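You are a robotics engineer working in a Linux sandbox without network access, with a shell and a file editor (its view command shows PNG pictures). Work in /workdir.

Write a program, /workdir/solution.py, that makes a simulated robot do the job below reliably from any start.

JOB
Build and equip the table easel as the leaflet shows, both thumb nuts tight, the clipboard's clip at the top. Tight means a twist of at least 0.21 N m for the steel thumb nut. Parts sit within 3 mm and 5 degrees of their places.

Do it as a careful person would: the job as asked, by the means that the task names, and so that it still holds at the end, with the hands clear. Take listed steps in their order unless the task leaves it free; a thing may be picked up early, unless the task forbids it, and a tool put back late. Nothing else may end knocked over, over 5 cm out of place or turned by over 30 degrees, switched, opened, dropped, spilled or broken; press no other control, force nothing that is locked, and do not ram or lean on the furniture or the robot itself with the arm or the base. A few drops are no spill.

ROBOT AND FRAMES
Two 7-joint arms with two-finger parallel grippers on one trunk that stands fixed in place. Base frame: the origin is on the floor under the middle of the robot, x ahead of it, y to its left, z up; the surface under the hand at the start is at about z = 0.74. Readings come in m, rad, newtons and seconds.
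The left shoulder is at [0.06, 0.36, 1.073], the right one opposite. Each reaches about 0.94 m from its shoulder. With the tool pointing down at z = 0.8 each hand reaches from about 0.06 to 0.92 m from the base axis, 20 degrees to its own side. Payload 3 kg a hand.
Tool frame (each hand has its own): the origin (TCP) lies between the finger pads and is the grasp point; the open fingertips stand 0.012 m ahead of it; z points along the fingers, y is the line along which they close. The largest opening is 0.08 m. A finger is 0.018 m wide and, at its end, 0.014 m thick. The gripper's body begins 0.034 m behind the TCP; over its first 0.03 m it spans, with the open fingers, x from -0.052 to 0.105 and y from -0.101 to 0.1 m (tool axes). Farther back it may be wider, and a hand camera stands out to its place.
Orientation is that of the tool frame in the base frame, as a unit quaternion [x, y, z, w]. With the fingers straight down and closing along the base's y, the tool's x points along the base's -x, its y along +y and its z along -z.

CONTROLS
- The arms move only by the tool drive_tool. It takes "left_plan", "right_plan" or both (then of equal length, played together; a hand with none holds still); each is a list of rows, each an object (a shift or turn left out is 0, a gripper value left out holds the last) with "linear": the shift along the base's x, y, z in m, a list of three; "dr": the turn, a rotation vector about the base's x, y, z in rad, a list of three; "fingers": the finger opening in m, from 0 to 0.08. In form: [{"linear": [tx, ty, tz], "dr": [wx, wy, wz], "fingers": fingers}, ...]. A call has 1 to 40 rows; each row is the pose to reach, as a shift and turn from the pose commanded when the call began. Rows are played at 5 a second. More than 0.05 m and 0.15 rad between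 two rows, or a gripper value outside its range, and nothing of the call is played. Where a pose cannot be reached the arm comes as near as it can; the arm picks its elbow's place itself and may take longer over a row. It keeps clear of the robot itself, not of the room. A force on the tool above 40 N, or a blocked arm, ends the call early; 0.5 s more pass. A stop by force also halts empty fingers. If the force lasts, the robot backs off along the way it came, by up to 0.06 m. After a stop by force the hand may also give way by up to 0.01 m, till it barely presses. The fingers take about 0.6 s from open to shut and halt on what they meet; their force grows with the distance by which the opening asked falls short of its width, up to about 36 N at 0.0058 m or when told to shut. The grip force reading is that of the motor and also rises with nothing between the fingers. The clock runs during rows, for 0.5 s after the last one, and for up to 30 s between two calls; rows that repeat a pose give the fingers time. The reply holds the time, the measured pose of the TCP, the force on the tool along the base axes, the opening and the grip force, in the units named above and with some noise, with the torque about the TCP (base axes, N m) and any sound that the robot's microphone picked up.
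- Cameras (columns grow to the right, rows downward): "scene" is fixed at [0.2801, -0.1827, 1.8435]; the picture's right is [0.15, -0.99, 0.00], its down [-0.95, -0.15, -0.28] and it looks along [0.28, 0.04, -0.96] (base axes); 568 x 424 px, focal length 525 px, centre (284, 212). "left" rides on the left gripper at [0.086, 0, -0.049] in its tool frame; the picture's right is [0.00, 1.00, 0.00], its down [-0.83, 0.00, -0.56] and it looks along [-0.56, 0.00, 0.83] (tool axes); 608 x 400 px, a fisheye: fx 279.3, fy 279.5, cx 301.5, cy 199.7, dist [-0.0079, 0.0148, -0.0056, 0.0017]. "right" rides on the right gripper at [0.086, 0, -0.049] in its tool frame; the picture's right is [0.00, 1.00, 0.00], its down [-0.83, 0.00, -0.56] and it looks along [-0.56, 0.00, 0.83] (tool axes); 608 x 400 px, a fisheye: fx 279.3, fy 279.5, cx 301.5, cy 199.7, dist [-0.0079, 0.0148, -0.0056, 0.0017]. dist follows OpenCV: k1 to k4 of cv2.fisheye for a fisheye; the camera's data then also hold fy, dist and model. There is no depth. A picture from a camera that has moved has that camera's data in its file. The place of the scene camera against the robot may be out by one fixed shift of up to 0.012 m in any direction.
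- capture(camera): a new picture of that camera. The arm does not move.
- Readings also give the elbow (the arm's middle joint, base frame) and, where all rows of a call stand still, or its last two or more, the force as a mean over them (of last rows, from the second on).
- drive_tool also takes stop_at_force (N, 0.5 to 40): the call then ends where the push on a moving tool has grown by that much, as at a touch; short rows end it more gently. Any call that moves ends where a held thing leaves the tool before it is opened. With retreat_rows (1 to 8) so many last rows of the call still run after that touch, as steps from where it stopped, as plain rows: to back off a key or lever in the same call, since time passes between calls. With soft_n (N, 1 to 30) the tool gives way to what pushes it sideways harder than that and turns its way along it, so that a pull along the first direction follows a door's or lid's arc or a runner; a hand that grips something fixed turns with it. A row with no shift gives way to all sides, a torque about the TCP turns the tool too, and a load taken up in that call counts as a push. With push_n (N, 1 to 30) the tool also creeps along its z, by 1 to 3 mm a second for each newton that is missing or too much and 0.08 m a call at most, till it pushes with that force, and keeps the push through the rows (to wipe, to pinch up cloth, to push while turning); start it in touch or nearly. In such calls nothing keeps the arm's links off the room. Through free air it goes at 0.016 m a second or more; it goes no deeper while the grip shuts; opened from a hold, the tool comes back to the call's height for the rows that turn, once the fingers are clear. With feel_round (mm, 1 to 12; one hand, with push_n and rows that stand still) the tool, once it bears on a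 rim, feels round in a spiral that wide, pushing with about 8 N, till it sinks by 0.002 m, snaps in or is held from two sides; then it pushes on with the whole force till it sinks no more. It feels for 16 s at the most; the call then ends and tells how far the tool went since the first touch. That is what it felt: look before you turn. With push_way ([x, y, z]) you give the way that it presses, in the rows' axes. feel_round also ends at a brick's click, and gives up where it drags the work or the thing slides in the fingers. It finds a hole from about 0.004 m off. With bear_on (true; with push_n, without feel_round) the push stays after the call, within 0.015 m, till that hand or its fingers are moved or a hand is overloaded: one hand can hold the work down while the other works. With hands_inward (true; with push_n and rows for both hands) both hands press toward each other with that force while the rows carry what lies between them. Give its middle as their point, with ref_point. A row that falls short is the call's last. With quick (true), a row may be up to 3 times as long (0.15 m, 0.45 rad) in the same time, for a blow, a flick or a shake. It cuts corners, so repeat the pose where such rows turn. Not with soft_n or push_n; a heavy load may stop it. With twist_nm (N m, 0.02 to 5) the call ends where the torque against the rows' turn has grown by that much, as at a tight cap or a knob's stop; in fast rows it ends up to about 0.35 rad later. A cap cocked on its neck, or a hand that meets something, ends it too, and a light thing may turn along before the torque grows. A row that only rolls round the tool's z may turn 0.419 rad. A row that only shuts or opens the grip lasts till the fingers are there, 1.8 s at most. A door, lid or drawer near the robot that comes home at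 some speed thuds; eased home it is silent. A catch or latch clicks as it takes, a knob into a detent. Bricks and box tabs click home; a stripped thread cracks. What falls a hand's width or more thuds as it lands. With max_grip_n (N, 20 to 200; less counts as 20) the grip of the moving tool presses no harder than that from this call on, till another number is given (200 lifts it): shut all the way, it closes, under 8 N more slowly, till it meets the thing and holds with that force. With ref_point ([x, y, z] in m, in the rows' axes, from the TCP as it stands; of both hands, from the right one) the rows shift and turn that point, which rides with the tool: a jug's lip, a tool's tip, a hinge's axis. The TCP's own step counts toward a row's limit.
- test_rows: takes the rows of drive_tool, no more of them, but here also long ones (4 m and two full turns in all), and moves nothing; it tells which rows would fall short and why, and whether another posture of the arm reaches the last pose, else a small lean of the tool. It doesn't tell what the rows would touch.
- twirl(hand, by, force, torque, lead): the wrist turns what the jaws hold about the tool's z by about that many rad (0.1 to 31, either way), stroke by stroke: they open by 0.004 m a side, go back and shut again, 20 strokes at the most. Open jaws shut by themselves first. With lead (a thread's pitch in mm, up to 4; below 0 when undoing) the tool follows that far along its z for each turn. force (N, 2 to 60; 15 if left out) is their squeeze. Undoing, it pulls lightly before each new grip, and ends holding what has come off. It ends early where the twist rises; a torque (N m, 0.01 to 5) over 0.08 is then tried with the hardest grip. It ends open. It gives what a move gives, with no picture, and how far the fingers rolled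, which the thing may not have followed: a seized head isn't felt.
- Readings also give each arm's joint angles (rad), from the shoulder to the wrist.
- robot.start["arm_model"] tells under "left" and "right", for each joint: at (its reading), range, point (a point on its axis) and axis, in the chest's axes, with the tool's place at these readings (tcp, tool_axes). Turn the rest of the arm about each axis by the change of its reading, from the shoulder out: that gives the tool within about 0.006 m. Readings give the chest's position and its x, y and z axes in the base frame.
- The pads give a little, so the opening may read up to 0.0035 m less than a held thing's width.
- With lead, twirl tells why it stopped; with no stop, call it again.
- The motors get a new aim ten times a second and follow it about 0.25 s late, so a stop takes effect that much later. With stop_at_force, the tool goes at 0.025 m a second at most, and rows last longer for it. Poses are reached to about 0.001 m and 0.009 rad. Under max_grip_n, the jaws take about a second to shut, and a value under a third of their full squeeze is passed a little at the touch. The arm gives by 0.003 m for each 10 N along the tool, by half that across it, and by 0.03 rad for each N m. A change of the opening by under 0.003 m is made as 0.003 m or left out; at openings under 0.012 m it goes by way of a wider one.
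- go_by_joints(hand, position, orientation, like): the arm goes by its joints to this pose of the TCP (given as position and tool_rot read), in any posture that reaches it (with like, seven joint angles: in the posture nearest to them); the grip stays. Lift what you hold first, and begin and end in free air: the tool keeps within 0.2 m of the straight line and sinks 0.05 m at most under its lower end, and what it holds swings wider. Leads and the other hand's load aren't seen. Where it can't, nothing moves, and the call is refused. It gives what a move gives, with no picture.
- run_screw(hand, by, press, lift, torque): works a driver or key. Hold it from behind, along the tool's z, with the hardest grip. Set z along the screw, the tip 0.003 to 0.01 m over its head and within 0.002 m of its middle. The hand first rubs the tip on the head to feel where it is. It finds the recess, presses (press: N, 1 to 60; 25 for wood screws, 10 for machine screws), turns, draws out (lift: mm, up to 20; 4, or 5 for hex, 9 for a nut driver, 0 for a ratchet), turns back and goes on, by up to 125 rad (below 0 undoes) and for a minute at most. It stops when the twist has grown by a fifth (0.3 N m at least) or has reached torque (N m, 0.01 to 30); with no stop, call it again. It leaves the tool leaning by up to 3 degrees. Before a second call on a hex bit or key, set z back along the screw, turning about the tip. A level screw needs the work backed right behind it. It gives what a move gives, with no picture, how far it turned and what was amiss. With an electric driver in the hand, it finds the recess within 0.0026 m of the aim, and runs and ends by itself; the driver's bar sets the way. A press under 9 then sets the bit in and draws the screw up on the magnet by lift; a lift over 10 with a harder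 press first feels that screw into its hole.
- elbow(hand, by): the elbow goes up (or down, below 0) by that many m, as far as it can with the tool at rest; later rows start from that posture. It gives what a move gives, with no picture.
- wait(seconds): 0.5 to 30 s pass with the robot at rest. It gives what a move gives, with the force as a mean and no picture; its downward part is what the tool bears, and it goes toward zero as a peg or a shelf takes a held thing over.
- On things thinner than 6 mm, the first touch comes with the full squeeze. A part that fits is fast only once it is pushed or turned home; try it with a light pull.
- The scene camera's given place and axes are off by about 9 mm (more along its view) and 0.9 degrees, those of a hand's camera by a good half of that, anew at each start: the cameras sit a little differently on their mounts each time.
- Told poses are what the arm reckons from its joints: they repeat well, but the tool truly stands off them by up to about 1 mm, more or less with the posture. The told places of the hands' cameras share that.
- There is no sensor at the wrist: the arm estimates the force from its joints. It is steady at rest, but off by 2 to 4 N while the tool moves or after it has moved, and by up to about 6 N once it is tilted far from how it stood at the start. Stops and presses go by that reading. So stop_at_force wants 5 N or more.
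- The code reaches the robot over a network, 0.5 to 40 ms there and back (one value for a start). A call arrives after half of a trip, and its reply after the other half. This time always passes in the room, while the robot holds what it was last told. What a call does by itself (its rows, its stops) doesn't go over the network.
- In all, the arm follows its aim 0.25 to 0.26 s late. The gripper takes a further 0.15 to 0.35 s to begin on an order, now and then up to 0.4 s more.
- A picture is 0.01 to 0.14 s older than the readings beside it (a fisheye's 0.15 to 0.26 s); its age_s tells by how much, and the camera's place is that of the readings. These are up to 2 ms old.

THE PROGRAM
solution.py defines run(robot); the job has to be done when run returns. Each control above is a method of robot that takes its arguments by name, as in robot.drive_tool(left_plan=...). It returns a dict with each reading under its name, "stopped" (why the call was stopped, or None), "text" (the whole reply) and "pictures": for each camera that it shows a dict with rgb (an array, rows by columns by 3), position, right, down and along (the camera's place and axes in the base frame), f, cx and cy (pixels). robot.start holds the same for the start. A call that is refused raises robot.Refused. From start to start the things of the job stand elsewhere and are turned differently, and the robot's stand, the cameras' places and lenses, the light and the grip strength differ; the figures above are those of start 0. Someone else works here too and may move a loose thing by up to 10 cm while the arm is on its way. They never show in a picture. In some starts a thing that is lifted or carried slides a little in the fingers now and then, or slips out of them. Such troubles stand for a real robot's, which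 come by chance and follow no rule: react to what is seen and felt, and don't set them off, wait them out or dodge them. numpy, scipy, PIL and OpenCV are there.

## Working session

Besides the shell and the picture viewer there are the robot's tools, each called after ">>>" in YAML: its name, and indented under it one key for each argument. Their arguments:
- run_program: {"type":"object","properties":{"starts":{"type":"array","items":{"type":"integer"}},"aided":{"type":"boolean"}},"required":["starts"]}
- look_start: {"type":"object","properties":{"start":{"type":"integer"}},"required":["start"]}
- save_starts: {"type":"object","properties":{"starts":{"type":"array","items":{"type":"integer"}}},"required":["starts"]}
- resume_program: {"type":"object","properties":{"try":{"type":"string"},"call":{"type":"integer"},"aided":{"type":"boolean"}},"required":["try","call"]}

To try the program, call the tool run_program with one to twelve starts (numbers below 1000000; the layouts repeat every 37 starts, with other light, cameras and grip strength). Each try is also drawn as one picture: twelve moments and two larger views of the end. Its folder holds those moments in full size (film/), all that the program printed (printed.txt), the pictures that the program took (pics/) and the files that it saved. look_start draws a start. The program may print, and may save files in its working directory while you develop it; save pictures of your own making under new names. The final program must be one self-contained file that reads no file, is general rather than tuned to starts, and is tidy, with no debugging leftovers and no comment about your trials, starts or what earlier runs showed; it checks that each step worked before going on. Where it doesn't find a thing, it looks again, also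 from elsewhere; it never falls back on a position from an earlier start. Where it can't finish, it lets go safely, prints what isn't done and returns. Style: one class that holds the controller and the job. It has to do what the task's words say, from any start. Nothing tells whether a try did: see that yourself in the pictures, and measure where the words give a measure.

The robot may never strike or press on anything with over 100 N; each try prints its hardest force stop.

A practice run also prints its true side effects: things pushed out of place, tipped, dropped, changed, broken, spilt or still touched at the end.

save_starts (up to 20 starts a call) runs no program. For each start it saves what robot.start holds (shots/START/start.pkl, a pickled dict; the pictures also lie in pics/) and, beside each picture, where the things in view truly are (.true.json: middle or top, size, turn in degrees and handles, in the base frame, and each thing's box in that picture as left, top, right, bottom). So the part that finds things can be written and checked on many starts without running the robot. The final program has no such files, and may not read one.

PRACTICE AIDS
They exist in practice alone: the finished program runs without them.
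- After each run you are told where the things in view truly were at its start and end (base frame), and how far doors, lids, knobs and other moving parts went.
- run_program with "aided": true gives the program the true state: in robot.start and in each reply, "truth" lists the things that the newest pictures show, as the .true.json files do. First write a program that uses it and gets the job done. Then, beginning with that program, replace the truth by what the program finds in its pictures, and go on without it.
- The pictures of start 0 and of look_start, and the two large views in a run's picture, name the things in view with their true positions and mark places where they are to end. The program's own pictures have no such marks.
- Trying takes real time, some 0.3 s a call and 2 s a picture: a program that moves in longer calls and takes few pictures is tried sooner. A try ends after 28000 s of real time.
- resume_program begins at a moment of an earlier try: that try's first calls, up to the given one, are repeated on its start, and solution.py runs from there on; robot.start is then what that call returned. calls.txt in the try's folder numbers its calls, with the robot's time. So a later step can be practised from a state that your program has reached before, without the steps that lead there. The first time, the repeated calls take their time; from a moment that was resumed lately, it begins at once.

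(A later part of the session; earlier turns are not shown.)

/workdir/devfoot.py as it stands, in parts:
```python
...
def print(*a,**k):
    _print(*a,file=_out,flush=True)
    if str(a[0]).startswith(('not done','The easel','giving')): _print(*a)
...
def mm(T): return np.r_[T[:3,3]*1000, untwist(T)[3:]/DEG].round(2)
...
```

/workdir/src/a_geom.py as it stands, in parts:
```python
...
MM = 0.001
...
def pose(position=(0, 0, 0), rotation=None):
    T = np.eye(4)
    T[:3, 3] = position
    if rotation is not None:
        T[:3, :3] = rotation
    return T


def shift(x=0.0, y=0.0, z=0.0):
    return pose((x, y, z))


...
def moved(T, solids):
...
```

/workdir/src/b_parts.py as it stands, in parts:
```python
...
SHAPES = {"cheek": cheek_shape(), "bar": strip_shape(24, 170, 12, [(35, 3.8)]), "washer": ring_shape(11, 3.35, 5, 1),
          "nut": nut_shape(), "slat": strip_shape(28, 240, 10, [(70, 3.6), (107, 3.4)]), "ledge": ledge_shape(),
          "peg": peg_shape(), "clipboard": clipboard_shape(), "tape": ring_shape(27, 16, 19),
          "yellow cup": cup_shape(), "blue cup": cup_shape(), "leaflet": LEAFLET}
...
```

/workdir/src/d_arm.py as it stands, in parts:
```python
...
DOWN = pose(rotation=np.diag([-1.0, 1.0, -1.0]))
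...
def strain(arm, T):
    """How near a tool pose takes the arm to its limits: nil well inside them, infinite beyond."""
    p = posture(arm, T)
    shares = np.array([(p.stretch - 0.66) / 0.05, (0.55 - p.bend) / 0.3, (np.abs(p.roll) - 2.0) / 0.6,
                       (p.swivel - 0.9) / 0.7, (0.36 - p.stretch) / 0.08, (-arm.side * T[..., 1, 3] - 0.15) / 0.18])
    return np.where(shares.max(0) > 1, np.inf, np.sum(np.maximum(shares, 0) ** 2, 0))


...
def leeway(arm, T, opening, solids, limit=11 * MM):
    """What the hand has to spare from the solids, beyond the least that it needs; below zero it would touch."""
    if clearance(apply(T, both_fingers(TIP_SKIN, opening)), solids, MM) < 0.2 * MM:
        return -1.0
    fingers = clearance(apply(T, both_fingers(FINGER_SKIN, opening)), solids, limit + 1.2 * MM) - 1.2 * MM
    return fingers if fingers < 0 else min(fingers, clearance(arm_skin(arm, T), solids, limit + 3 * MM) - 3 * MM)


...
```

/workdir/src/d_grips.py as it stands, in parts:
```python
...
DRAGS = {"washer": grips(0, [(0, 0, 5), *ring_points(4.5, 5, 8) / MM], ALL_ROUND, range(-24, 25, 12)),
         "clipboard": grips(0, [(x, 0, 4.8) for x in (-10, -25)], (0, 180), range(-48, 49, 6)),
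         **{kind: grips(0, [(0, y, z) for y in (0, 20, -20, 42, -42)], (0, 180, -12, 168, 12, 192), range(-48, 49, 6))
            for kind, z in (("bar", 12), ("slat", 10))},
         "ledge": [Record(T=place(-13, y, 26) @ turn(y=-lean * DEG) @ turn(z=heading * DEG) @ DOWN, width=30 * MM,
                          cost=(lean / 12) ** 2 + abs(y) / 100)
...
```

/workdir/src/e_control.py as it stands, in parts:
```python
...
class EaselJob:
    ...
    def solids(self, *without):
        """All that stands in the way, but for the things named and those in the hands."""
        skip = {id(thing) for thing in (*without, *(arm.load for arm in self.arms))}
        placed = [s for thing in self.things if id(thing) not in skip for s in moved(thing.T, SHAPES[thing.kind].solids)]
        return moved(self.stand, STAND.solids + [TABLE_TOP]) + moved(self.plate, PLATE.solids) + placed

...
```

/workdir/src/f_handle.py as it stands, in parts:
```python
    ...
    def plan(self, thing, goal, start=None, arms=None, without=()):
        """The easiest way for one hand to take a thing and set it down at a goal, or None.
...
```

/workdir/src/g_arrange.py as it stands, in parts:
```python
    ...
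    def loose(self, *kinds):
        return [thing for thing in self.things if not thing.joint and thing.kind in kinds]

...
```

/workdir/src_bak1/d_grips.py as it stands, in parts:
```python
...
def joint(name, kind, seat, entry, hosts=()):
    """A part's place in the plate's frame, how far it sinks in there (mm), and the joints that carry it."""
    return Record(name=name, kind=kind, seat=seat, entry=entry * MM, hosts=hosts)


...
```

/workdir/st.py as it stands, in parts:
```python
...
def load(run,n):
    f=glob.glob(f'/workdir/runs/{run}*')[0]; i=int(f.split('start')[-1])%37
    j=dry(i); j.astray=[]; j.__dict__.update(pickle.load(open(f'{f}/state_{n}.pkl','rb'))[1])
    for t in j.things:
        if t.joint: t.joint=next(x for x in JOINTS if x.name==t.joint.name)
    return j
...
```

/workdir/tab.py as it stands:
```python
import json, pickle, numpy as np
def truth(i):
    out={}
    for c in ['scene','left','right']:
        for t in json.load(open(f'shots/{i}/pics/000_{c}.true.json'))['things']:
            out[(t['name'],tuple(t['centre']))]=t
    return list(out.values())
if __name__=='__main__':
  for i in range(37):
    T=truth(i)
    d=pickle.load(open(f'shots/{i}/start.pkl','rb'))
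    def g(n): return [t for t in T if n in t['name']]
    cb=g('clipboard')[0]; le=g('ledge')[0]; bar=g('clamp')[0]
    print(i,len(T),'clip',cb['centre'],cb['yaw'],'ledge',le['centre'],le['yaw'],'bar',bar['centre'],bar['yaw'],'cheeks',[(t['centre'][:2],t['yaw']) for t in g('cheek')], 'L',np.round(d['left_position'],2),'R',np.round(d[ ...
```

```bash
cd /workdir; cat src/b_parts.py src/d_grips.py src/d_stances.py; cat devfoot.py x1.py
```

```text
# ---------------------------------------------------------------- the kit
# The plate's frame lies on its top in the middle of the easel, x to the rear.  The parts' own
# frames lie in the middle of their undersides.  Figures in this section are millimetres.

SLOPE = 20 * DEG
MAT, TABLE = -16.0, -25.0
STUD_X, STUD_Y, STUD_TOP = 103.0, 35.0, 44.5
DOWELS = (-84.1, -23.9, 38.1)


def place(x=0.0, y=0.0, z=0.0, yaw=0.0):
    return shift(x * MM, y * MM, z * MM) @ turn(z=yaw * DEG)


def on_slope(x):
    """The frame on a cheek's sloping edge."""
    return place(x, 0, 26.6 + (x + 98) * np.tan(SLOPE)) @ turn(y=-SLOPE)


def plate_shape():
    edges = [box_edges((-112, 124.6), (-198, 122), (MAT, 0), 6), circle(15.3, 20, 24, (80, -164))]
    edges += [rectangle((-70.6, 70.6), (y - 6.6, y + 6.6), 0, dark=1) for y in (-70, 70)]
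    edges += [circle(26, 0, 36, (x, -164), dark=1) for x in (-78, -2)]
    solids = [box((-112, 124.6), (-198, 122), (MAT, 0)), cylinder(15.3, (0, 20), (80, -164))]
    solids += [cylinder(3, (0, STUD_TOP), (STUD_X, y)) for y in (-STUD_Y, STUD_Y)]
    rods = [(place(STUD_X, y), 2.9, 0, STUD_TOP - 3) for y in (-STUD_Y, STUD_Y)]
    return shape(solids, edges, rods + [(place(80, -164), 15.3, 0, 18)])


def cheek_shape():
    ridge = [(x, on_slope(x)[2, 3] / MM) for x in (-99, 58.5)]
    profile = [(-70, 0), (-99, 0), *ridge, (58.5, 15.7), (120.5, 15.7), (120.5, 0), (70, 0)]
    edges = [line((a[0], y, a[1]), (b[0], y, b[1])) for a, b in zip(profile, profile[1:]) for y in (-6, 6)]
    edges += [line((x, -6, z), (x, 6, z), 3) for x, z in profile[1:-1]]
    solids = [hull([(x * MM, y * MM, z * MM) for x, z in [(-99, 0), *ridge, (58.5, 0)] for y in (-6, 6)]),
              box((58.5, 120.5), (-6, 6), (0, 15.7)), box((-70, 70), (-6, 6), (-11, 0))]
    for x in DOWELS:
        solids += moved(on_slope(x), [cylinder(3, (0, 7.5))])
        edges.append(moved_edges(on_slope(x), circle(2.8, 7.5, 12)))
    return shape(solids, edges, [(on_slope(x), 3, -0.5, 6.5) for x in DOWELS])


def strip_shape(width, length, height, holes):
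    limits = (-width / 2, width / 2), (-length / 2, length / 2), (0, height)
    bores = [circle(radius, height, 12, (0, side * y), dark=1) for y, radius in holes for side in (-1, 1)]
    return shape([box(*limits)], [box_edges(*limits, 6)] + bores)


def ledge_shape():
    profile = [(-7.5, 10), (16, 10), (16, 0), (-16, 0), (-16, 28), (-7.5, 28)]
    edges = [line((x, -120, z), (x, 120, z), 6) for x, z in profile]
    edges += [outline([(x, y, z) for x, z in profile]) for y in (-120, 120)]
    edges += [circle(3.6, 10, 12, (0, y), dark=1) for y in (-70, 70)]
    return shape([box((-16, 16), (-120, 120), (0, 10)), box((-16, -7.5), (-120, 120), (10, 28))], edges)


def clipboard_shape():
    board = (-70, 70), (-95, 95), (0, 4.8)
    clip = (48.9, 68.2), (-24, 24), (4.8, 7.8)
    handle = (53.5, 63), (-14.5, 14.5), (7.8, 23.6)
    edges = [rectangle((-65.4, 63.5), (-90.5, 90.5), 4.8, 6, dark=-1), rectangle(*clip[:2], 7.8, 3)]
    edges += [line((70, -95, 4.8), (70, 95, 4.8), 6), line((53.5, -14.5, 23.6), (53.5, 14.5, 23.6), 3)]
    for side in (-1, 1):
        edges += [line((-70, 95 * side, 4.8), (70, 95 * side, 4.8), 6), line((53.5, 14.5 * side, 23.6), (63, 14.5 * side, 23.6), 3)]
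    return shape([box(*board), box(*clip), box(*handle)], edges)


def ring_shape(radius, bore, height, dark=0):
    return shape([cylinder(radius, (0, height))],
                 [circle(radius, height, 28), circle(radius, 0, 28), circle(bore, height, 16, dark=dark)],
                 [(np.eye(4), radius, 0, height)])


def nut_shape():
    return shape([cylinder(13.8, (5.3, 16)), cylinder(8, (0, 5.3))],
                 [circle(13.7, 16, 28), circle(13.7, 5.3, 28), circle(3.1, 16, 12, dark=1), circle(8, 0, 16), circle(3.1, 0, 8, dark=1)],
                 [(np.eye(4), 13.7, 5.3, 16), (np.eye(4), 8, 0, 5.3)])


def peg_shape():
    head = hull(np.vstack([ring_points(6.8, 9, 16), ring_points(6.8, 24.2, 16), ring_points(4, 28, 16)]))
    return shape([head, cylinder(3, (0, 9))], [circle(4, 28, 12), circle(6.8, 24.2, 12), circle(6.8, 9, 16)],
                 [(np.eye(4), 6.8, 9, 24.2), (np.eye(4), 3, 0, 9)])


def cup_shape():
    body = hull(np.vstack([ring_points(22, 0, 16), ring_points(25, 4, 16), ring_points(25, 46, 16)]))
    return shape([body], [circle(25, 46, 40), circle(22, 46, 40)], [(np.eye(4), 25, 5, 46)])


def stand_shape():
    """The mat with its rails, holders and peg block, in the frame that the plate has at first."""
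    boxes = [((-210, 130), (-487, 412), (TABLE, MAT)), ((-190, -160), (-212, -122), (MAT, -2))]
    boxes += [((-100, 125), (y - 5, y + 5), (MAT, -6)) for y in (232, 322)]
    boxes += [((x - 16, x + 16), (-430, -262), (MAT, 0)) for x in (-155, -85)]
    boxes += [((-20, 110), (-447, -267), (MAT, -6))]
    bores = [circle(3.7, -2, 12, (-175, y), dark=1) for y in (-142, -192)]
    return shape([box(*b) for b in boxes], [box_edges(*b, 8) for b in boxes] + bores)


PLATE, STAND = plate_shape(), stand_shape()
TABLE_TOP = box((-255, 600), (-700, 900), (TABLE - 40, TABLE))
LEAFLET = joined((place(z=TABLE + 6) @ turn(y=30 * DEG),
                  shape([box((0, 30), (-210, 210), (-6, 297))], [outline([(0, -210, 0), (0, 210, 0), (0, 210, 297), (0, -210, 297)], 8)])))
SHAPES = {"cheek": cheek_shape(), "bar": strip_shape(24, 170, 12, [(35, 3.8)]), "washer": ring_shape(11, 3.35, 5, 1),
          "nut": nut_shape(), "slat": strip_shape(28, 240, 10, [(70, 3.6), (107, 3.4)]), "ledge": ledge_shape(),
          "peg": peg_shape(), "clipboard": clipboard_shape(), "tape": ring_shape(27, 16, 19),
          "yellow cup": cup_shape(), "blue cup": cup_shape(), "leaflet": LEAFLET}
RACKED = [("cheek", place(-85, -346, 0, -90)), ("cheek", place(-155, -346, 0, -90)), ("bar", place(-80, 277, -6)),
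          ("slat", place(-20, 277, -6)), ("slat", place(41, 277, -6)), ("ledge", place(105, 277, -6)),
          ("clipboard", place(45, -357, -6))]
RESTS = [("clipboard", place(10, -357, -6)), ("clipboard", place(-120, -355)),
         ("peg", place(-148, -425)), ("peg", place(-78, -425))]
SKINS = {kind: skin_of(model.solids) for kind, model in SHAPES.items()}


def distance(kind, T, solids, limit=0.012):
    """The least distance between a part at a pose and the solids, up to a limit."""
    corners = apply(inv(T), np.vstack([s.corners for s in solids]))
    return min(clearance(apply(T, SKINS[kind]), solids, limit), clearance(corners, SHAPES[kind].solids, limit))
# ---------------------------------------------------------------- grips and seats

def grips(width, spots, headings, leans=range(-36, 37, 6), force=36, cost=0.0, back=0.0):
    """Tool poses in a part's frame.

    A spot is (x, y, height of the fingertips) in mm; the first is the best.  The TCP stays back from it by so many mm.
    """
    rows = []
    for rank, (x, y, z) in enumerate(spots):
        for heading, lean in grid(headings, leans):
            height = z + (TIP - back) * np.cos(lean * DEG) + 9 * abs(np.sin(lean * DEG))
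            rows.append(Record(T=place(x, y, height, heading) @ turn(y=lean * DEG) @ DOWN @ shift(z=-back * MM), force=force,
                               width=width * MM, cost=cost + 0.25 * np.sqrt(rank) + (lean / 24) ** 2))
    return rows


def skew_grips(width, height, depths, leans):
    """Grips for a round part that lies on its side: the fingertips reach so deep past a point on its axis."""
    return [Record(T=place(0, 0, height, heading) @ turn(y=side * lean * DEG) @ DOWN @ shift(z=(depth - TIP) * MM),
                   force=36, width=width * MM, cost=2 + lean / 45 + (7 - depth) / 4)
            for depth, lean, side, heading in grid(depths, leans, (-1, 1), (0, 180))]


def overturned(kind):
    return about(middle_of(kind), turn(y=np.pi))


ALL_ROUND = np.arange(0, 360, 15)
CHEEK_SPOTS = [(10, 0, 42), (10, 0, 50)]
STRIP_SPOTS = [(0, y, z) for z in (-2, 1) for y in (0, -20, 20, -40, 40)]
GRIPS = {"cheek": grips(12, CHEEK_SPOTS, [180]) + grips(12, CHEEK_SPOTS, [0], cost=0.8),
         "bar": grips(24, STRIP_SPOTS, (-90, 90)),
         "slat": grips(28, STRIP_SPOTS, (-90, 90)),
         "ledge": grips(32, STRIP_SPOTS, (-90, 90)),
         "washer": grips(22, [(0, 0, 0.9)], ALL_ROUND, range(-24, 25, 12)),
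         "nut": grips(26.6, [(0, 0, 6.5), (0, 0, 2)], ALL_ROUND, range(-36, 37, 12))
         + skew_grips(26.6, 11.5, (7, 3), (45, 54, 70, 90, 105))
         + [Record(**{**vars(grip), "T": overturned("nut") @ grip.T})
            for grip in grips(26.6, [(0, 0, 0.8)], ALL_ROUND, (-50, 0, 50), back=5)],
         "peg": grips(13.6, [(0, 0, 12), (0, 0, 16)], ALL_ROUND, range(-36, 37, 12))
         + skew_grips(13.6, 17, [-0.7], [45]) + skew_grips(13.6, 18.3, [0.7], [54]) + skew_grips(13.6, 18, [3], [66.5])
         + skew_grips(13.6, 16, (5.3, 3), (75, 83, 90, 97, 105)),
         "clipboard": grips(9.5, [(58.2, 0, 10)], (-90, 90)) + grips(29, [(58.2, 0, 10)], (0, 180), range(-42, 43, 6), cost=0.5),
         "tape": grips(54, [(0, 0, 3), (0, 0, 8)], ALL_ROUND, range(-24, 25, 12), force=25),
         **{kind: grips(50, [(0, 0, 24), (0, 0, 30)], ALL_ROUND, range(-24, 25, 8), force=20) for kind in CUPS}}
# Tilts at which a part may be let go, each with the tilt at which it then comes to rest.
SETTLING = {"nut": ((0, 0), (24, 0), (90, 90), (108, 90)), "peg": ((0, 0), (90, 90))}
# Poses to drag a flat part: the shut fingers press on its top; the ledge is pinched by its lip, however the hand leans.
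DRAGS = {"washer": grips(0, [(0, 0, 5), *ring_points(4.5, 5, 8) / MM], ALL_ROUND, range(-24, 25, 12)),
         "clipboard": grips(0, [(x, 0, 4.8) for x in (-10, -25)], (0, 180), range(-48, 49, 6)),
         **{kind: grips(0, [(0, y, z) for y in (0, 20, -20, 42, -42)], (0, 180, -12, 168, 12, 192), range(-48, 49, 6))
            for kind, z in (("bar", 12), ("slat", 10))},
         "ledge": [Record(T=place(-13, y, 26) @ turn(y=-lean * DEG) @ turn(z=heading * DEG) @ DOWN, width=30 * MM,
                          cost=(lean / 12) ** 2 + abs(y) / 100)
                   for y, lean, heading in grid(steps(105, 21), np.arange(0, 31, 3), (-90, 90))]}
# Grips by which the plate is slid: on the wall between its recesses, or on a cheek.
HANDLES = {"plate": grips(24, [(-40, -164, -10)], (-90, 90), range(-30, 31, 10)),
           "cheek": grips(12, [(-55, 0, 18), (10, 0, 42)], (0, 180), range(-30, 31, 10))}


def alike(kind):
    """The turns that leave a part as it was."""
    angles = ALL_ROUND if kind in ROUND else (0, 180) if kind in ("bar", "slat") else (0,)
    return [place(yaw=a) for a in angles]


def make_joint(name, kind, seat, entry, hosts=()):
    """A part's place in the plate's frame, how far it sinks in there (mm), and the joints that carry it."""
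    return Record(name=name, kind=kind, seat=seat, entry=entry * MM, hosts=hosts)


CHEEKS = ("left cheek", "right cheek")
SIDES = (("left", 1), ("right", -1))
JOINTS = [*(make_joint(f"{name} cheek", "cheek", place(0, 70 * side), 11) for name, side in SIDES),
          make_joint("clamp bar", "bar", place(STUD_X, 0, 16), STUD_TOP - 16),
          *(make_joint(f"{name} washer", "washer", place(STUD_X, STUD_Y * side, 28), STUD_TOP - 28) for name, side in SIDES),
          *(make_joint(f"{name} nut", "nut", place(STUD_X, STUD_Y * side, 39), STUD_TOP - 39) for name, side in SIDES),
          make_joint("middle slat", "slat", on_slope(DOWELS[1]), 7.5, CHEEKS),
          make_joint("top slat", "slat", on_slope(DOWELS[2]), 7.5, CHEEKS),
          make_joint("ledge", "ledge", on_slope(DOWELS[0]), 7.5, CHEEKS),
          *(make_joint(f"{name} peg", "peg", on_slope(DOWELS[2]) @ place(0, 107 * side, 1), 9, ("top slat",)) for name, side in SIDES),
          make_joint("clipboard", "clipboard", on_slope(DOWELS[0]) @ place(62.5, 0, 10), 18, ("ledge",)),
          make_joint("tape", "tape", place(80, -164), 20),
          make_joint("yellow cup", "yellow cup", place(-2, -164, -12), 12),
          make_joint("blue cup", "blue cup", place(-78, -164, -12), 12)]
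NUT_SEAT, NUT_GRIP, PITCH = 33 * MM, 19.5 * MM, 1.0 * MM
NUT_JOINTS = [joint for joint in JOINTS if joint.kind == "nut"]
# ---------------------------------------------------------------- stances of the plate
# Where the studs or the post are out of reach, the plate is slid and turned on the mat for a while.

STANCE_AXES = np.arange(-180, 16, 5), np.arange(-100, 61, 5), np.arange(-5, 91, 2.5)
STANCES = np.array([place(x, y, 0, yaw) for x, y, yaw in grid(*STANCE_AXES)]).reshape(*map(len, STANCE_AXES), 4, 4)
STRIDES = norm(grid(*[(-1, 0, 1)] * 3), axis=1).reshape(3, 3, 3)
PLATE_RIM = rectangle((-112, 124.6), (-198, 122), 0, 8)[:, :3]
# Points of the plate that must stay over the mat, since parts are pressed in there.
PLATE_LOADS = np.array([(x * MM, y * MM, 0, 1) for x, y in ((STUD_X, STUD_Y), (38, 107), (-50, 0), (-40, -164))])


def stance_of(T):
    return np.r_[T[:2, 3] / MM, yaw_of(T) / DEG]


def nearest_stance(T):
    return tuple(np.abs(axis - value).argmin() for axis, value in zip(STANCE_AXES, stance_of(T)))


def in_plate_way(plates, T, kind):
    """For each pose of the plate, whether a round thing at T is too near it."""
    offset = apply(T, middle_of(kind))[:2] - plates[..., :2, 3]
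    local = np.einsum("...ji,...j->...i", plates[..., :2, :2], offset) - PLATE.solids[0].middle[:2]
    outside = np.maximum(np.abs(local) - np.ptp(PLATE_RIM, axis=0)[:2] / 2, 0)
    radius = SHAPES[kind].solids[0].radius if T[2, 2] < 0.99 else np.abs(SHAPES[kind].edges[:, 0]).max()
    return norm(outside, axis=-1) < radius + 7 * MM


def wrenching(way, point):
    """The largest twist that a hand at a point of the plate needs to slide it along a way, for each newton of its friction."""
    centre, spread = np.array([6, -25, 0]) * MM, 0.11
    moves = np.array([untwist(pose(-centre) @ inv(A) @ B @ pose(centre)) for A, B in zip(way, way[1:])])
    forces = unit(moves[:, [0, 1, 5]] * (1, 1, spread))
    return np.abs(spread * forces[:, 2] + np.cross(centre - point, forces * (1, 1, 0))[:, 2]).max()


def plate_way(cost, goal, start):
    """Poses that lead from the start to a stance, down the slope of the cost and smoothed."""
    padded, cells = np.pad(cost, 1, constant_values=np.inf), [np.array(goal)]
    while cost[tuple(cells[-1])] > 0:
        around = padded[tuple(slice(i, i + 3) for i in cells[-1])] + np.where(STRIDES > 0, STRIDES, np.inf)
        cells.append(cells[-1] + np.unravel_index(around.argmin(), around.shape) - 1)
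    way = np.array([[axis[i] for axis, i in zip(STANCE_AXES, cell)] for cell in cells[::-1]])
    way = np.vstack([stance_of(start), ndimage.uniform_filter1d(way, 3, axis=0, mode="nearest")[1:-1], way[-1]])
    return np.array([place(x, y, 0, yaw) for x, y, yaw in way])

# ================================================================ DEV
import pickle, time, os, traceback, base64
np.set_printoptions(precision=2, suppress=True, linewidth=200)
STATE=None
_out=open('trace.txt','w'); _print=print
def print(*a,**k):
    _print(*a,file=_out,flush=True)
    if str(a[0]).startswith(('not done','The easel','giving')): _print(*a)
class Recorder:
    def __init__(s, robot, n=0):
        s._r=robot; s.start=robot.start; s.Refused=robot.Refused; s.n=n; s.f=open('log.pkl','wb'); pickle.dump(('start',{},robot.start),s.f); s.last=robot.start; s.truth=robot.start.get('truth')
    def __getattr__(s, name):
        def call(**kw):
            s.n+=1
            r=getattr(s._r,name)(**kw); pickle.dump((name,kw,r),s.f); s.f.flush()
            if 'left_position' in r: s.last=r
            if r.get('pictures') and r.get('truth'): s.truth=r['truth']
            if (r.get('stopped') and not kw.get('stop_at_force')) or any('out of reach' in k for k in r): print(f'   [{s.n}] {name} stopped:',(r.get('stopped') or 'REACH')[:110])
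            snd=[(k,v) for k,v in r.items() if 'sound' in k or 'heard' in k]
            if snd: print(f'   [{s.n}] SOUND',snd)
            return r
        return call
def mm(T): return np.r_[T[:3,3]*1000, untwist(T)[3:]/DEG].round(2)
def six(v): return np.r_[v[:3]*1000,v[3:]/DEG].round(2)
def draw(view,items,scale=2,gain=1.2):
    im=cv2.resize(np.clip(view.image[...,::-1]*gain,0,255).astype(np.uint8),None,fx=scale,fy=scale,interpolation=cv2.INTER_CUBIC)
    for edges,col in items:
        for u in project(view,edges[:,:3]):
            cv2.circle(im,tuple(int(round(((x+0.5)*scale-0.5)*16)) for x in u),12,col,-1,cv2.LINE_AA,4)
    return np.ascontiguousarray(im[::-1,::-1])
DEVNAMES={'washer':'washer','nut':'nut','peg':'peg','tape':'tape','yellow':'yellow cup','blue':'blue cup'}
class Dev(EaselJob):
    def __init__(s,robot):
        if STATE:
            n,d=pickle.loads(base64.b64decode(STATE)); s.astray=[]; s.searched=[]; s.__dict__.update(d); s.restored=s.restored if isinstance(s.restored,list) else []; s.robot=Recorder(robot,n); s.relink()
        else: super().__init__(Recorder(robot))
    def relink(s):
        for t in s.things:
            if t.joint: t.joint=next(j for j in JOINTS if j.name==t.joint.name)
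    def save(s,tag):
        pickle.dump((s.robot.n,{k:v for k,v in s.__dict__.items() if k not in('robot',)}),open(f'state_{s.robot.n}.pkl','wb')); print(f'== [{s.robot.n}] t={s.robot.last.get("time_s",0):.0f} cpu={time.process_time():.0f}',tag)
    def look(s,arm):
        v=super().look(arm); v.n=s.robot.n; v.items=[]
        pickle.dump(Record(**{**vars(v),'image':None}),open(f'view_{v.n}.pkl','wb'))
        return v
    def trace(s,tag,*a):
        if a and isinstance(a[0],Record):
            view,model,found,prior,others=a
            print(f'   [{view.n}] {tag:9s} sup {found.support:.2f} n {found.count:.0f} d',mm(inv(prior)@found.T),'doubt',six(found.doubt)[:3])
            view.items.append((visible_edges(view,model,found.T,others),[(0,0,255),(0,255,0),(255,255,0),(255,0,255)][len(view.items)%4]))
            pickle.dump(Record(**{**vars(view),'image':None}),open(f'view_{view.n}.pkl','wb'))
        elif tag=='DONE':
            if not hasattr(s,'saved'): s.saved=set()
            if a[0] in s.saved or not s.mounted(a[0]): return
            s.saved.add(a[0]); t=s.mounted(a[0])[0]; s.save(a[0]+' '+s.versus(t))
        elif tag=='found': print(f'   [{s.robot.n}] found',*a,s.versus(Record(kind=a[0],T=s.stand@pose(a[1][:3]/1000)@turn(*a[1][3:]*DEG))))
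        elif tag=='shelve': print(f'   [{s.robot.n}]',tag,*a[:4])
        else: print(f'   [{s.robot.n}]',tag,*[six(x) if isinstance(x,np.ndarray) and x.shape==(6,) and tag in('error','after','seated','sits','step','felt') else x for x in a])
    def from_truth(s):
        for t in s.robot.start['truth']:
            for k,kind in DEVNAMES.items():
                if k in t['name']:
                    c=np.array(t['centre']); l=apply(inv(s.stand),c)
                    R=turn(y=-t['tilt']*DEG) if l[0]<-0.205 or t['tilt']>80 else turn(x=-t['tilt']*DEG)
                    s.things.append(Record(kind=kind,T=pose(c)@R@pose(-middle_of(kind)),seat=None, joint=None))
    def versus(s,t):
        c=apply(t.T,middle_of(t.kind)); xs=[x for x in s.robot.truth or [] if t.kind.split()[0] in x['name']]
        if not xs: return ''
        x=min(xs,key=lambda x:norm(x['centre']-c)); return f"TRUE d={((c-x['centre'])*1000).round(1)} tilt {x['tilt']} vs {angle_between(t.T[:3,2],UP)/DEG:.0f}"
    def find_missing(s):
        m=s.missing(); super().find_missing()
        if m: s.save('found')
    def recover(s):
        print(f'   [{s.robot.n}] recover'); super().recover()
    def slide_plate(s,*a):
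        super().slide_plate(*a); s.save('slid')
def run(robot):
    Dev(robot).run()
```

```bash
cd /workdir; cp -r src src_bak7; cat src/d_arm.py; cat st.py; cat dry.py; cat dr.sh
```

```text
# ---------------------------------------------------------------- arms and hands

DOWN = pose(rotation=np.diag([-1.0, 1.0, -1.0]))
OPEN = 0.08
TIP = 12.3
CAMERA = (0.086, 0, -0.049)


def box_skin(xs, ys, zs, pitch):
    """Points on the faces of a box given in millimetres."""
    points = grid(*(np.linspace(a, b, int(np.ceil((b - a) / pitch)) + 1) for a, b in (xs, ys, zs)))
    return points[np.any((points == points.min(0)) | (points == points.max(0)), 1)] * MM


def fingertip_shape():
    """The outlines of the black pads of the open hand."""
    lines = [((8.7, 49.4, -4), (8.7, 49.25, 9), (0, -1, 0)), ((8.7, 42.5, 9.9), (8.7, 48.5, 9.9), (0, 0, -1)),
             ((7, 48.2, -5.5), (-7, 48.2, -5.5), (0, -1, 0)), ((-8.7, 40.5, -5.2), (-8.7, 47.5, -5.4), (0, 0, 1)),
             ((-8.7, 39.9, -5), (-8.7, 39.9, 0.5), (0, 1, 0))]
    edges = np.vstack([line(a, b, 1.2, dark) for a, b, dark in lines])
    return shape([], [edges, edges * [*np.tile([1, -1, 1], 3), -1]])


FINGERTIPS = fingertip_shape()
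PALM = hull(np.vstack([grid((-20, 20), (-101, 101), [-34]), grid((-28, 28), (-103, 103), (-48, -100))]) * MM)
BODY_SKIN = np.vstack([box_skin((-20, 20), (-101, 101), (-48, -34), 7), box_skin((-31, 31), (-103, 103), (-100, -48), 9),
                       box_skin((-52, -28), (-17, 17), (-75, -40), 8), box_skin((30, 105), (-20, 20), (-78, -34), 8),
                       *(ring_points(52, z, 24) for z in range(-200, -99, 14))])
FINGER_SKIN = np.vstack([box_skin((-9, 9), (0, 14), (-6, 9), 3.6), box_skin((-10, 10), (8, 20), (-15, -8), 5),
                         box_skin((-10.5, 10.5), (12, 26.5), (-34, -17), 5.5)])
TIP_SKIN = grid(np.linspace(-8.7, 8.7, 5), np.linspace(0, 13, 5), [TIP]) * MM
BALL = unit(grid(*[steps(2, 1)] * 3)[np.abs(grid(*[steps(2, 1)] * 3)).max(1) == 2])


def both_fingers(points, opening):
    points = points + (0, opening / 2, 0)
    return np.vstack([points, points * (1, -1, 1)])


def finger_solids(opening):
    tip = grid((-9, 9), (0, 14), (-6.5, TIP))
    shank = np.vstack([grid((-9, 9), (6, 14), [-5]), grid((-10.5, 10.5), (12, 26.5), (-24, -35))])
    return [hull(half) for corners in (tip, shank) for half in np.split(both_fingers(corners * MM, opening), 2)]


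def posture(arm, T):
    """How an arm with its elbow up stands for a tool pose, or for an array of them."""
    def across(v, axis):
        return unit(v - axis * np.sum(v * axis, -1, keepdims=True))

    upper, lower = 0.3266, 0.3928
    axis = T[..., :3, 2]
    flange = T[..., :3, 3] - 0.207 * axis - arm.shoulder
    outward = across(flange * (1, 1, 0), axis)
    for _ in range(5):
        wrist = flange - 0.088 * outward
        stretch = norm(wrist, axis=-1, keepdims=True)
        dip = 0.212 + np.arccos(np.clip((stretch ** 2 + lower ** 2 - upper ** 2) / (2 * stretch * lower), -1, 1))
        forearm = unit(wrist) * np.cos(dip) - across(UP, unit(wrist)) * np.sin(dip)
        outward = unit(outward + 2 * across(forearm, axis))
    roll = arm.side * np.arctan2(np.sum(np.cross(outward, T[..., :3, 0]) * axis, -1), -np.sum(outward * T[..., :3, 0], -1))
    swivel = np.sum(unit(np.cross(UP, wrist)) * np.cross(outward, axis), -1)
    return Record(wrist=wrist + arm.shoulder, forearm=forearm, stretch=stretch[..., 0], roll=wrap(roll + 0.785),
                  bend=np.arccos(np.sum(forearm * axis, -1)), swivel=np.arccos(np.clip(swivel, -1, 1)))


def strain(arm, T):
    """How near a tool pose takes the arm to its limits: nil well inside them, infinite beyond."""
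    p = posture(arm, T)
    shares = np.array([(p.stretch - 0.66) / 0.05, (0.55 - p.bend) / 0.3, (np.abs(p.roll) - 2.0) / 0.6,
                       (p.swivel - 0.9) / 0.7, (0.36 - p.stretch) / 0.08, (-arm.side * T[..., 1, 3] - 0.15) / 0.18])
    return np.where(shares.max(0) > 1, np.inf, np.sum(np.maximum(shares, 0) ** 2, 0))


def arm_skin(arm, T):
    """Points on the hand's body, the wrist and the forearm's end."""
    p = posture(arm, T)
    return np.vstack([apply(T, BODY_SKIN)] + [p.wrist - back * p.forearm + 0.075 * BALL for back in (0, 0.07, 0.14)])


def leeway(arm, T, opening, solids, limit=11 * MM):
    """What the hand has to spare from the solids, beyond the least that it needs; below zero it would touch."""
    if clearance(apply(T, both_fingers(TIP_SKIN, opening)), solids, MM) < 0.2 * MM:
        return -1.0
    fingers = clearance(apply(T, both_fingers(FINGER_SKIN, opening)), solids, limit + 1.2 * MM) - 1.2 * MM
    return fingers if fingers < 0 else min(fingers, clearance(arm_skin(arm, T), solids, limit + 3 * MM) - 3 * MM)


def tool_pose(position, axis, heading):
    """The tool pointing along an axis; with the heading nil its camera is on the robot's side."""
    return pose(position) @ align(-UP, axis) @ turn(z=heading) @ DOWN


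def heading_of(arm, T):
    """A pose's heading, counted so that the wrist turns between any two headings without meeting its stop."""
    heading = yaw_of(align(T[:3, 2], -UP) @ T @ DOWN)
    return heading + 2 * np.pi * np.round((radial(arm, T[:3, 3]) + arm.side * (posture(arm, T).roll - 0.785) - heading) / (2 * np.pi))


def radial(arm, point):
    return np.arctan2(point[1] - arm.shoulder[1], point[0] - arm.shoulder[0])


def blend(arm, A, B, share, turn_share):
    """The pose a share of the way from A to B, turned by another share; a cup in the hand tilts no more than it must."""
    a, b = heading_of(arm, A), heading_of(arm, B)
    mean = A + turn_share * (B - A)
    T = tool_pose((A + share * (B - A))[:3, 3], unit(mean[:3, 2]), a + turn_share * (b - a))
    if arm.load and arm.load.kind in CUPS:
        T = about(T[:3, 3], align((T @ arm.load.in_hand)[:3, 2], unit((mean @ arm.load.in_hand)[:3, 2]))) @ T
    return T


def between(arm, A, B, stride, swing=0.13):
    """Poses that lead from A to B, the latter included."""
    angle = abs(heading_of(arm, B) - heading_of(arm, A)) + angle_between(A[:3, 2], B[:3, 2])
    count = np.ceil(max(norm(B[:3, 3] - A[:3, 3]) / stride, angle / swing, 1))
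    return [blend(arm, A, B, t, t) for t in np.arange(1, count + 1) / count]


def paced(poses, strides):
    """Rows along the poses, each no longer than the stride that is given for its place."""
    moves = np.array([untwist(inv(A) @ B) for A, B in zip(poses, poses[1:])])
    lengths, angles = norm(moves[:, :3], axis=1), norm(moves[:, 3:], axis=1)
    durations = np.maximum((lengths + 0.1 * angles) / np.minimum(strides[1:], strides[:-1]), angles / 0.13)
    times = np.r_[0, np.cumsum(durations + 1e-6)]
    places = np.interp(np.linspace(0, times[-1], int(times[-1]) + 2)[1:-1], times, np.arange(len(poses)))
    return [poses[int(p)] @ twist(moves[int(p)] * (p % 1)) for p in places] + poses[-1:]
import sys; _a=sys.argv; sys.argv=_a[:1]
from dry import *
sys.argv=_a
def load(run,n):
    f=glob.glob(f'/workdir/runs/{run}*')[0]; i=int(f.split('start')[-1])%37
    j=dry(i); j.astray=[]; j.__dict__.update(pickle.load(open(f'{f}/state_{n}.pkl','rb'))[1])
    for t in j.things:
        if t.joint: t.joint=next(x for x in JOINTS if x.name==t.joint.name)
    return j
def why(j,w,P,table=None,every=False):
    for a in j.arms:
        S=j.solids(w)+moved(P,SHAPES[w.kind].solids); seen=0
        for i,g in enumerate(table or GRIPS[w.kind]):
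            T=P@g.T; p=posture(a,T)
            if T[2,2]<-0.43 and abs(T[2,1])<0.4 and (j.jaws_for(a,T,g.width,S) or every) and p.stretch<0.75 and seen<14:
                seen+=1; print(' ',a.name,i,'axis',T[:3,2],'cam',T[:3,0],'in part',g.T[:3,2],'strain',strain(a,T).round(2),'st %.3f bend %.2f roll %.2f sw %.2f'%(p.stretch,p.bend,p.roll,p.swivel),j.jaws_for(a,T,g.width,S),'lee %.1f'%(1000*leeway(a,T,g.width+4*MM,S)))
import sys,traceback
from fake import *
VERB='-v' in sys.argv
class Dry(EaselJob):
    def drive(s,arm,poses,fingers=None,**o):
        arm.joints=np.zeros(7)
        arm.parked=False
        for A,B in zip([arm.tool]+poses,poses):
            if norm((A-B)[:3,3])>0.0501 or norm(untwist(A@inv(B))[3:])>0.1501: s.log.append(f'BIGROW {sys._getframe(1).f_code.co_name} {mm(inv(A)@B)}')
        st=max(posture(arm,T).stretch for T in poses)
        if st>0.714: s.log.append(f'REACH {st:.3f} {sys._getframe(2).f_code.co_name}')
        s.t+=len(poses)*0.2+0.6; arm.tool=poses[-1]
        if fingers is not None: arm.opening=fingers or s.expect
        if arm.load: arm.load.T=arm.tool@arm.load.in_hand
    def pick(s,plan): s.expect=plan.grip.width; s.log.append(f'{plan.thing.kind[:4]}:{plan.arm.name[0]}') if VERB else 0; super().pick(plan); s.expect=0
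    def look(s,arm): return Record(T=arm.tool@arm.mount,tool=arm.tool)
    def measure_easel(s,*a): s.set_plate(s.plate)
    def persist(s,a,b,c=2): super().persist(a,b,c+2)
    def measure_load(s,*a): pass
    def measure_thing(s,*a): return True
    def ease_in(s,joint,arm,seat): s.go(arm,s.aim(arm,seat)); return True
    def find_missing(s):
        for t in s.lost: s.things.append(t); s.lay(t,s.rest)
        s.lost=[]
    def inspect(s): s.checked=True
    def trace(s,tag,*a):
        if tag in('shelve',): s.log.append(f'shelve {a[0]} {a[1][0]} {a[2][:3].round().astype(int)}'+(f' tilt {a[2][3:].round()}' if norm(a[2][3:5])>5 else '')); s.rest=a[4]
        if tag=='drag': s.log.append(f'drag {a[0]} {a[1][0]} {(a[2][:2]*1000).round()}')
        if tag=='handle': s.log.append(f'by {a[0][0]} {a[1][:3].round().astype(int)} {a[2]}')
        if tag=='DONE' and s.mounted(a[0]): pickle.dump({k:v for k,v in s.__dict__.items() if k!='robot'},open(f'/workdir/v/dry_{s.i}.pkl','wb'))
        if tag=='way': s.log.append(f'PLATE {a[1][[0,1,5]]}')
        if tag=='stroke' and (a[1]<16 or VERB): s.log.append(f'stroke {a[0][0]} {a[1]}')
        if tag=='DONE' and VERB: print(f'  {a[0]} t={s.t:.0f} cpu={time.process_time()-s.c0:.0f}',s.log); s.log.clear()
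def dry(i,resume=False):
    j=fake(i); j.__class__=Dry; j.log=[]; j.t=0; j.ready=True; j.expect=0; j.robot.Refused=KeyError; j.i=i
    if resume:
        j.__dict__.update(pickle.load(open(f'/workdir/v/dry_{i}.pkl','rb')))
        for t in j.things:
            if t.joint: t.joint=next(x for x in JOINTS if x.name==t.joint.name)
    j.c0=time.process_time(); return j
for i in map(int,[a for a in sys.argv[1:] if a.isdigit()]):
    j=dry(i,'-r' in sys.argv)
    print(i,mm(j.plate)[:2],flush=True)
    try: j.run()
    except Exception: traceback.print_exc()
    print(f'   t={j.t:.0f} cpu={time.process_time()-j.c0:.0f}','; '.join(j.log),flush=True)
#!/bin/bash
# dr.sh [flags] -- starts
fl=""; while [[ "$1" == -* ]]; do fl="$fl $1"; shift; done
export OMP_NUM_THREADS=1 OPENBLAS_NUM_THREADS=1
printf "%s\n" "$@" | xargs -P 2 -I{} sh -c "python dry.py $fl {} > v/d{}.txt 2>&1"
for i in "$@"; do cat v/d$i.txt | uniq | sed 's/  */ /g' | cut -c1-600; done
```

```bash
cd /workdir; ls runs | tail -8; ./pr.sh 028_start62 540 700 | tail -40; cat ev.sh pr.sh; cat fake.py | head -150
```

```text
028_start41
028_start50
028_start52
028_start58
028_start62
028_start88
028_start90
028_start94
== [563] t=1188 cpu=126 top slat TRUE d=[ 0.6 -0. 0.7] tilt 20 vs 20
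trouble: the ledge is out of reach wherever the plate stands
 [563] recover
trouble: the ledge is out of reach wherever the plate stands
 [564] recover
trouble: the ledge is out of reach wherever the plate stands
 [565] recover
trouble: the ledge is out of reach wherever the plate stands
 [566] recover
trouble: the ledge is out of reach wherever the plate stands
 [567] recover
trouble: the ledge is out of reach wherever the plate stands
 [568] recover
trouble: the ledge is out of reach wherever the plate stands
 [569] recover
trouble: the ledge is out of reach wherever the plate stands
 [570] recover
trouble: the ledge is out of reach wherever the plate stands
 [571] recover
trouble: the ledge is out of reach wherever the plate stands
giving up: a step failed too often
 [572] recover
 [574] recover
not done: ledge, left peg, right peg, clipboard, tape, yellow cup, blue cup
#!/bin/bash
# ev.sh RUN [from to]: main events
./pr.sh $1 ${2:-0} ${3:-99999} | grep "trouble\|shelve\|drag\|way \|felt\|SOUND\|giving\|REACH\|^== .*[kpre] TRUE\|^== .*nut" | sed 's/TRUE.*//; s/\[\[.*//; s/cpu=[0-9]* //; s/felt \(\[[^]]*\]\).*/felt \1/' | cut -c1-110 | uniq | tr '\n' ';' | sed 's/;== /; /g; s/  */ /g'; echo
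#!/bin/bash
# pr.sh RUN [from] [to] [all]
d=$(ls -d runs/$1 runs/$1* 2>/dev/null | head -1); f=$d/trace.txt; [ -f $f ] || f=$d/printed.txt
awk -v a=${2:-0} -v b=${3:-99999} '{ if (match($0,/\[[0-9]+\]/)) n=substr($0,RSTART+1,RLENGTH-2)+0; if (n>=a && n<=b) print }' $f | if [ -z "$4" ]; then grep -v '^   \[[0-9]*\] [a-z ]* sup \(0\.[789]\|1\.\)' | grep -v '\] \(error\|after\|turned\|seated\|sits\) '; else cat; fi | sed 's/; the commanded pose.*//; s/doubt.*//; s/  */ /g' | cut -c1-170
import glob,time,pickle
exec(compile('\n\n'.join(open(f).read().rstrip()+'\n' for f in sorted(glob.glob('/workdir/src/*.py'))),'all','exec'))
from tab import truth
np.set_printoptions(precision=2,suppress=True,linewidth=200)
def mm(T): return np.r_[T[:3,3]*1000, untwist(T)[3:]/DEG].round(1)
NAMES={'washer':'washer','nut':'nut','peg':'peg','tape':'tape','yellow':'yellow cup','blue':'blue cup'}
def fake(i):
    st=pickle.load(open(f'/workdir/shots/{i}/start.pkl','rb'))
    j=EaselJob(Record(start=st)); T=truth(i); le=[t for t in T if 'ledge' in t['name']][0]
    j.stand=j.plate=pose(np.array(le['centre'])-[.105,.277,.008])
    j.things=[Record(kind=k,T=j.stand@A,seat=None, joint=None) for k,A in RACKED+[('leaflet',place(165,-70))]]
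    for t in T:
        for k,kind in NAMES.items():
            if k in t['name']:
                c=np.array(t['centre']); l=apply(inv(j.stand),c)
                R=turn(y=-t['tilt']*DEG) if l[0]<-0.205 or t['tilt']>80 else turn(x=-t['tilt']*DEG)
                if kind=='peg' and t['tilt']>80: R=turn(y=np.pi/2)
                if kind=='nut' and i==9: R=turn(z=39*DEG)@R
                j.things.append(Record(kind=kind)); j.lay(j.things[-1],pose(c)@R@pose(-middle_of(kind)))
    return j
```

```bash
cd /workdir; cat > t.py <<'EOF'
from st import *
j=load('028_start62',563)
print(mm(j.stand),mm(inv(j.stand)@j.plate))
for t in j.things: print(t.kind,t.joint and t.joint.name,mm(inv(j.stand)@t.T))
w=j.loose('ledge')[0]
a=j.arms[0]
for L in np.arange(0,0.18,0.015):
    T=pose(L*j.stand[:3,:3]@(-1,0,0))@w.T
    p=j.plan(w,T,T)
    ok=[(round(float(strain(a,T@h.T)),2),mm(h.T@DOWN)) for h in DRAGS['ledge'] if np.isfinite(strain(a,T@h.T))]
    ok2=[o for h,o in zip([h for h in DRAGS['ledge'] if np.isfinite(strain(a,T@h.T))],ok) if leeway(a,T@h.T,h.width,j.solids(w)+moved(shift(z=-MM)@T,SHAPES['ledge'].solids))>=0]
    print(round(L,3),bool(p),p and mm(p.grip.T@DOWN),p and round(p.cost,2),len(ok),len(ok2),sorted(ok2,key=lambda o:o[0])[:2])
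EOF
python t.py
```

```text
[ 826.  -127.3  764.4    0.     0.    -0. ] [-1.2 -0.4  0.4  0.1  0.   0.1]
cheek left cheek [-1.6 69.9  0.3  0.3 -0.  -0.2]
cheek right cheek [ -1.7 -70.5   0.4   0.2  -0.2  -0.1]
bar clamp bar [101.8  -0.3  16.4   0.1   0.    0.1]
slat middle slat [-25.5  -0.4  53.8   0.1 -20.   -0.1]
slat top slat [ 36.3  -0.7  76.5 -31.2  -0.2 177.2]
ledge None [105. 277.  -6.   0.   0.  -0.]
clipboard None [  45. -357.   -6.    0.    0.   -0.]
leaflet None [172.2 -34.5  -0.2  -0.1  -0.1  -4.9]
washer right washer [ 101.8  -35.3   28.3    0.     0.1 -134.9]
tape None [-178.1  203.9  -15.3   -0.     0.     0. ]
washer left washer [101.7  34.7  28.4   0.    0.  -59.9]
yellow cup None [-163.9  304.4  -16.2   -0.3    0.2    0. ]
blue cup None [-197.   403.1  -16.7    0.1   -0.1    0. ]
peg None [-189.5 -244.8  -15.8   -0.2   -0.1    0. ]
peg None [  -7.9 -240.4  -16.    -0.1    0.     0. ]
nut left nut [101.7  34.7  33.8   0.1   0.    0.1]
nut right nut [101.8 -35.3  33.5   0.1   0.    0.1]
0.0 False None None 6 6 [(0.89, array([-13. , 105. ,  26. ,  23.5, -23.5, -87.8])), (0.92, array([-13. , 105. ,  26. ,  21.2, -21.2, -88.2]))]
0.015 False None None 22 22 [(0.58, array([-13. , 105. ,  26. ,  21.2, -21.2, -88.2])), (0.61, array([-13. , 105. ,  26. ,  18.8, -18.8, -88.6]))]
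0.03 False None None 40 40 [(0.32, array([-13. , 105. ,  26. ,  18.8, -18.8, -88.6])), (0.36, array([-13. ,  84. ,  26. ,  18.8, -18.8, -88.6]))]
0.045 False None None 64 64 [(0.14, array([-13. , 105. ,  26. ,  16.5, -16.5, -88.9])), (0.17, array([-13. ,  84. ,  26. ,  16.5, -16.5, -88.9]))]
0.06 False None None 85 83 [(0.04, array([-13. , 105. ,  26. ,  14.1, -14.1, -89.2])), (0.06, array([-13. ,  84. ,  26. ,  14.1, -14.1, -89.2]))]
0.075 False None None 102 98 [(0.0, array([-13. , 105. ,  26. ,  11.8, -11.8, -89.4])), (0.01, array([-13. ,  84. ,  26. ,  11.8, -11.8, -89.4]))]
0.09 True [  0.   40.   15.9 -18.8  18.8  88.6] 6.06 117 111 [(0.0, array([-13. ,  21. ,  26. ,  11.8, -11.8, -89.4])), (0.0, array([-13. ,  42. ,  26. ,  11.8, -11.8, -89.4]))]
0.105 True [  0.   40.   14.9  -9.4  -9.4 -89.6] 3.01 119 111 [(0.0, array([-13. , -21. ,  26. ,  11.8, -11.8, -89.4])), (0.0, array([-13. ,   0. ,  26. ,   9.4,  -9.4, -89.6]))]
0.12 True [  0.   20.   11.2  -4.7  -4.7 -89.9] 1.7 118 98 [(0.0, array([-13. , -84. ,  26. ,  14.1, -14.1, -89.2])), (0.0, array([-13. , -63. ,  26. ,  11.8, -11.8, -89.4]))]
0.135 True [  0.    0.   11.2  -4.7  -4.7 -89.9] 0.65 115 88 [(0.0, array([ -13. , -105. ,   26. ,   14.1,  -14.1,  -89.2])), (0.0, array([-13. , -84. ,  26. ,   9.4,  -9.4, -89.6]))]
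0.15 True [  0.    0.   11.2  -4.7  -4.7 -89.9] 0.2 109 85 [(0.0, array([ -13. , -105. ,   26. ,    9.4,   -9.4,  -89.6])), (0.0, array([ -13. , -105. ,   26. ,   11.8,  -11.8,  -89.4]))]
0.165 True [  0.    0.   10.3   0.    0.  -90. ] 0.1 102 81 [(0.0, array([ -13. , -105. ,   26. ,    4.7,   -4.7,  -89.9])), (0.0, array([ -13. , -105. ,   26. ,    7.1,   -7.1,  -89.8]))]
```

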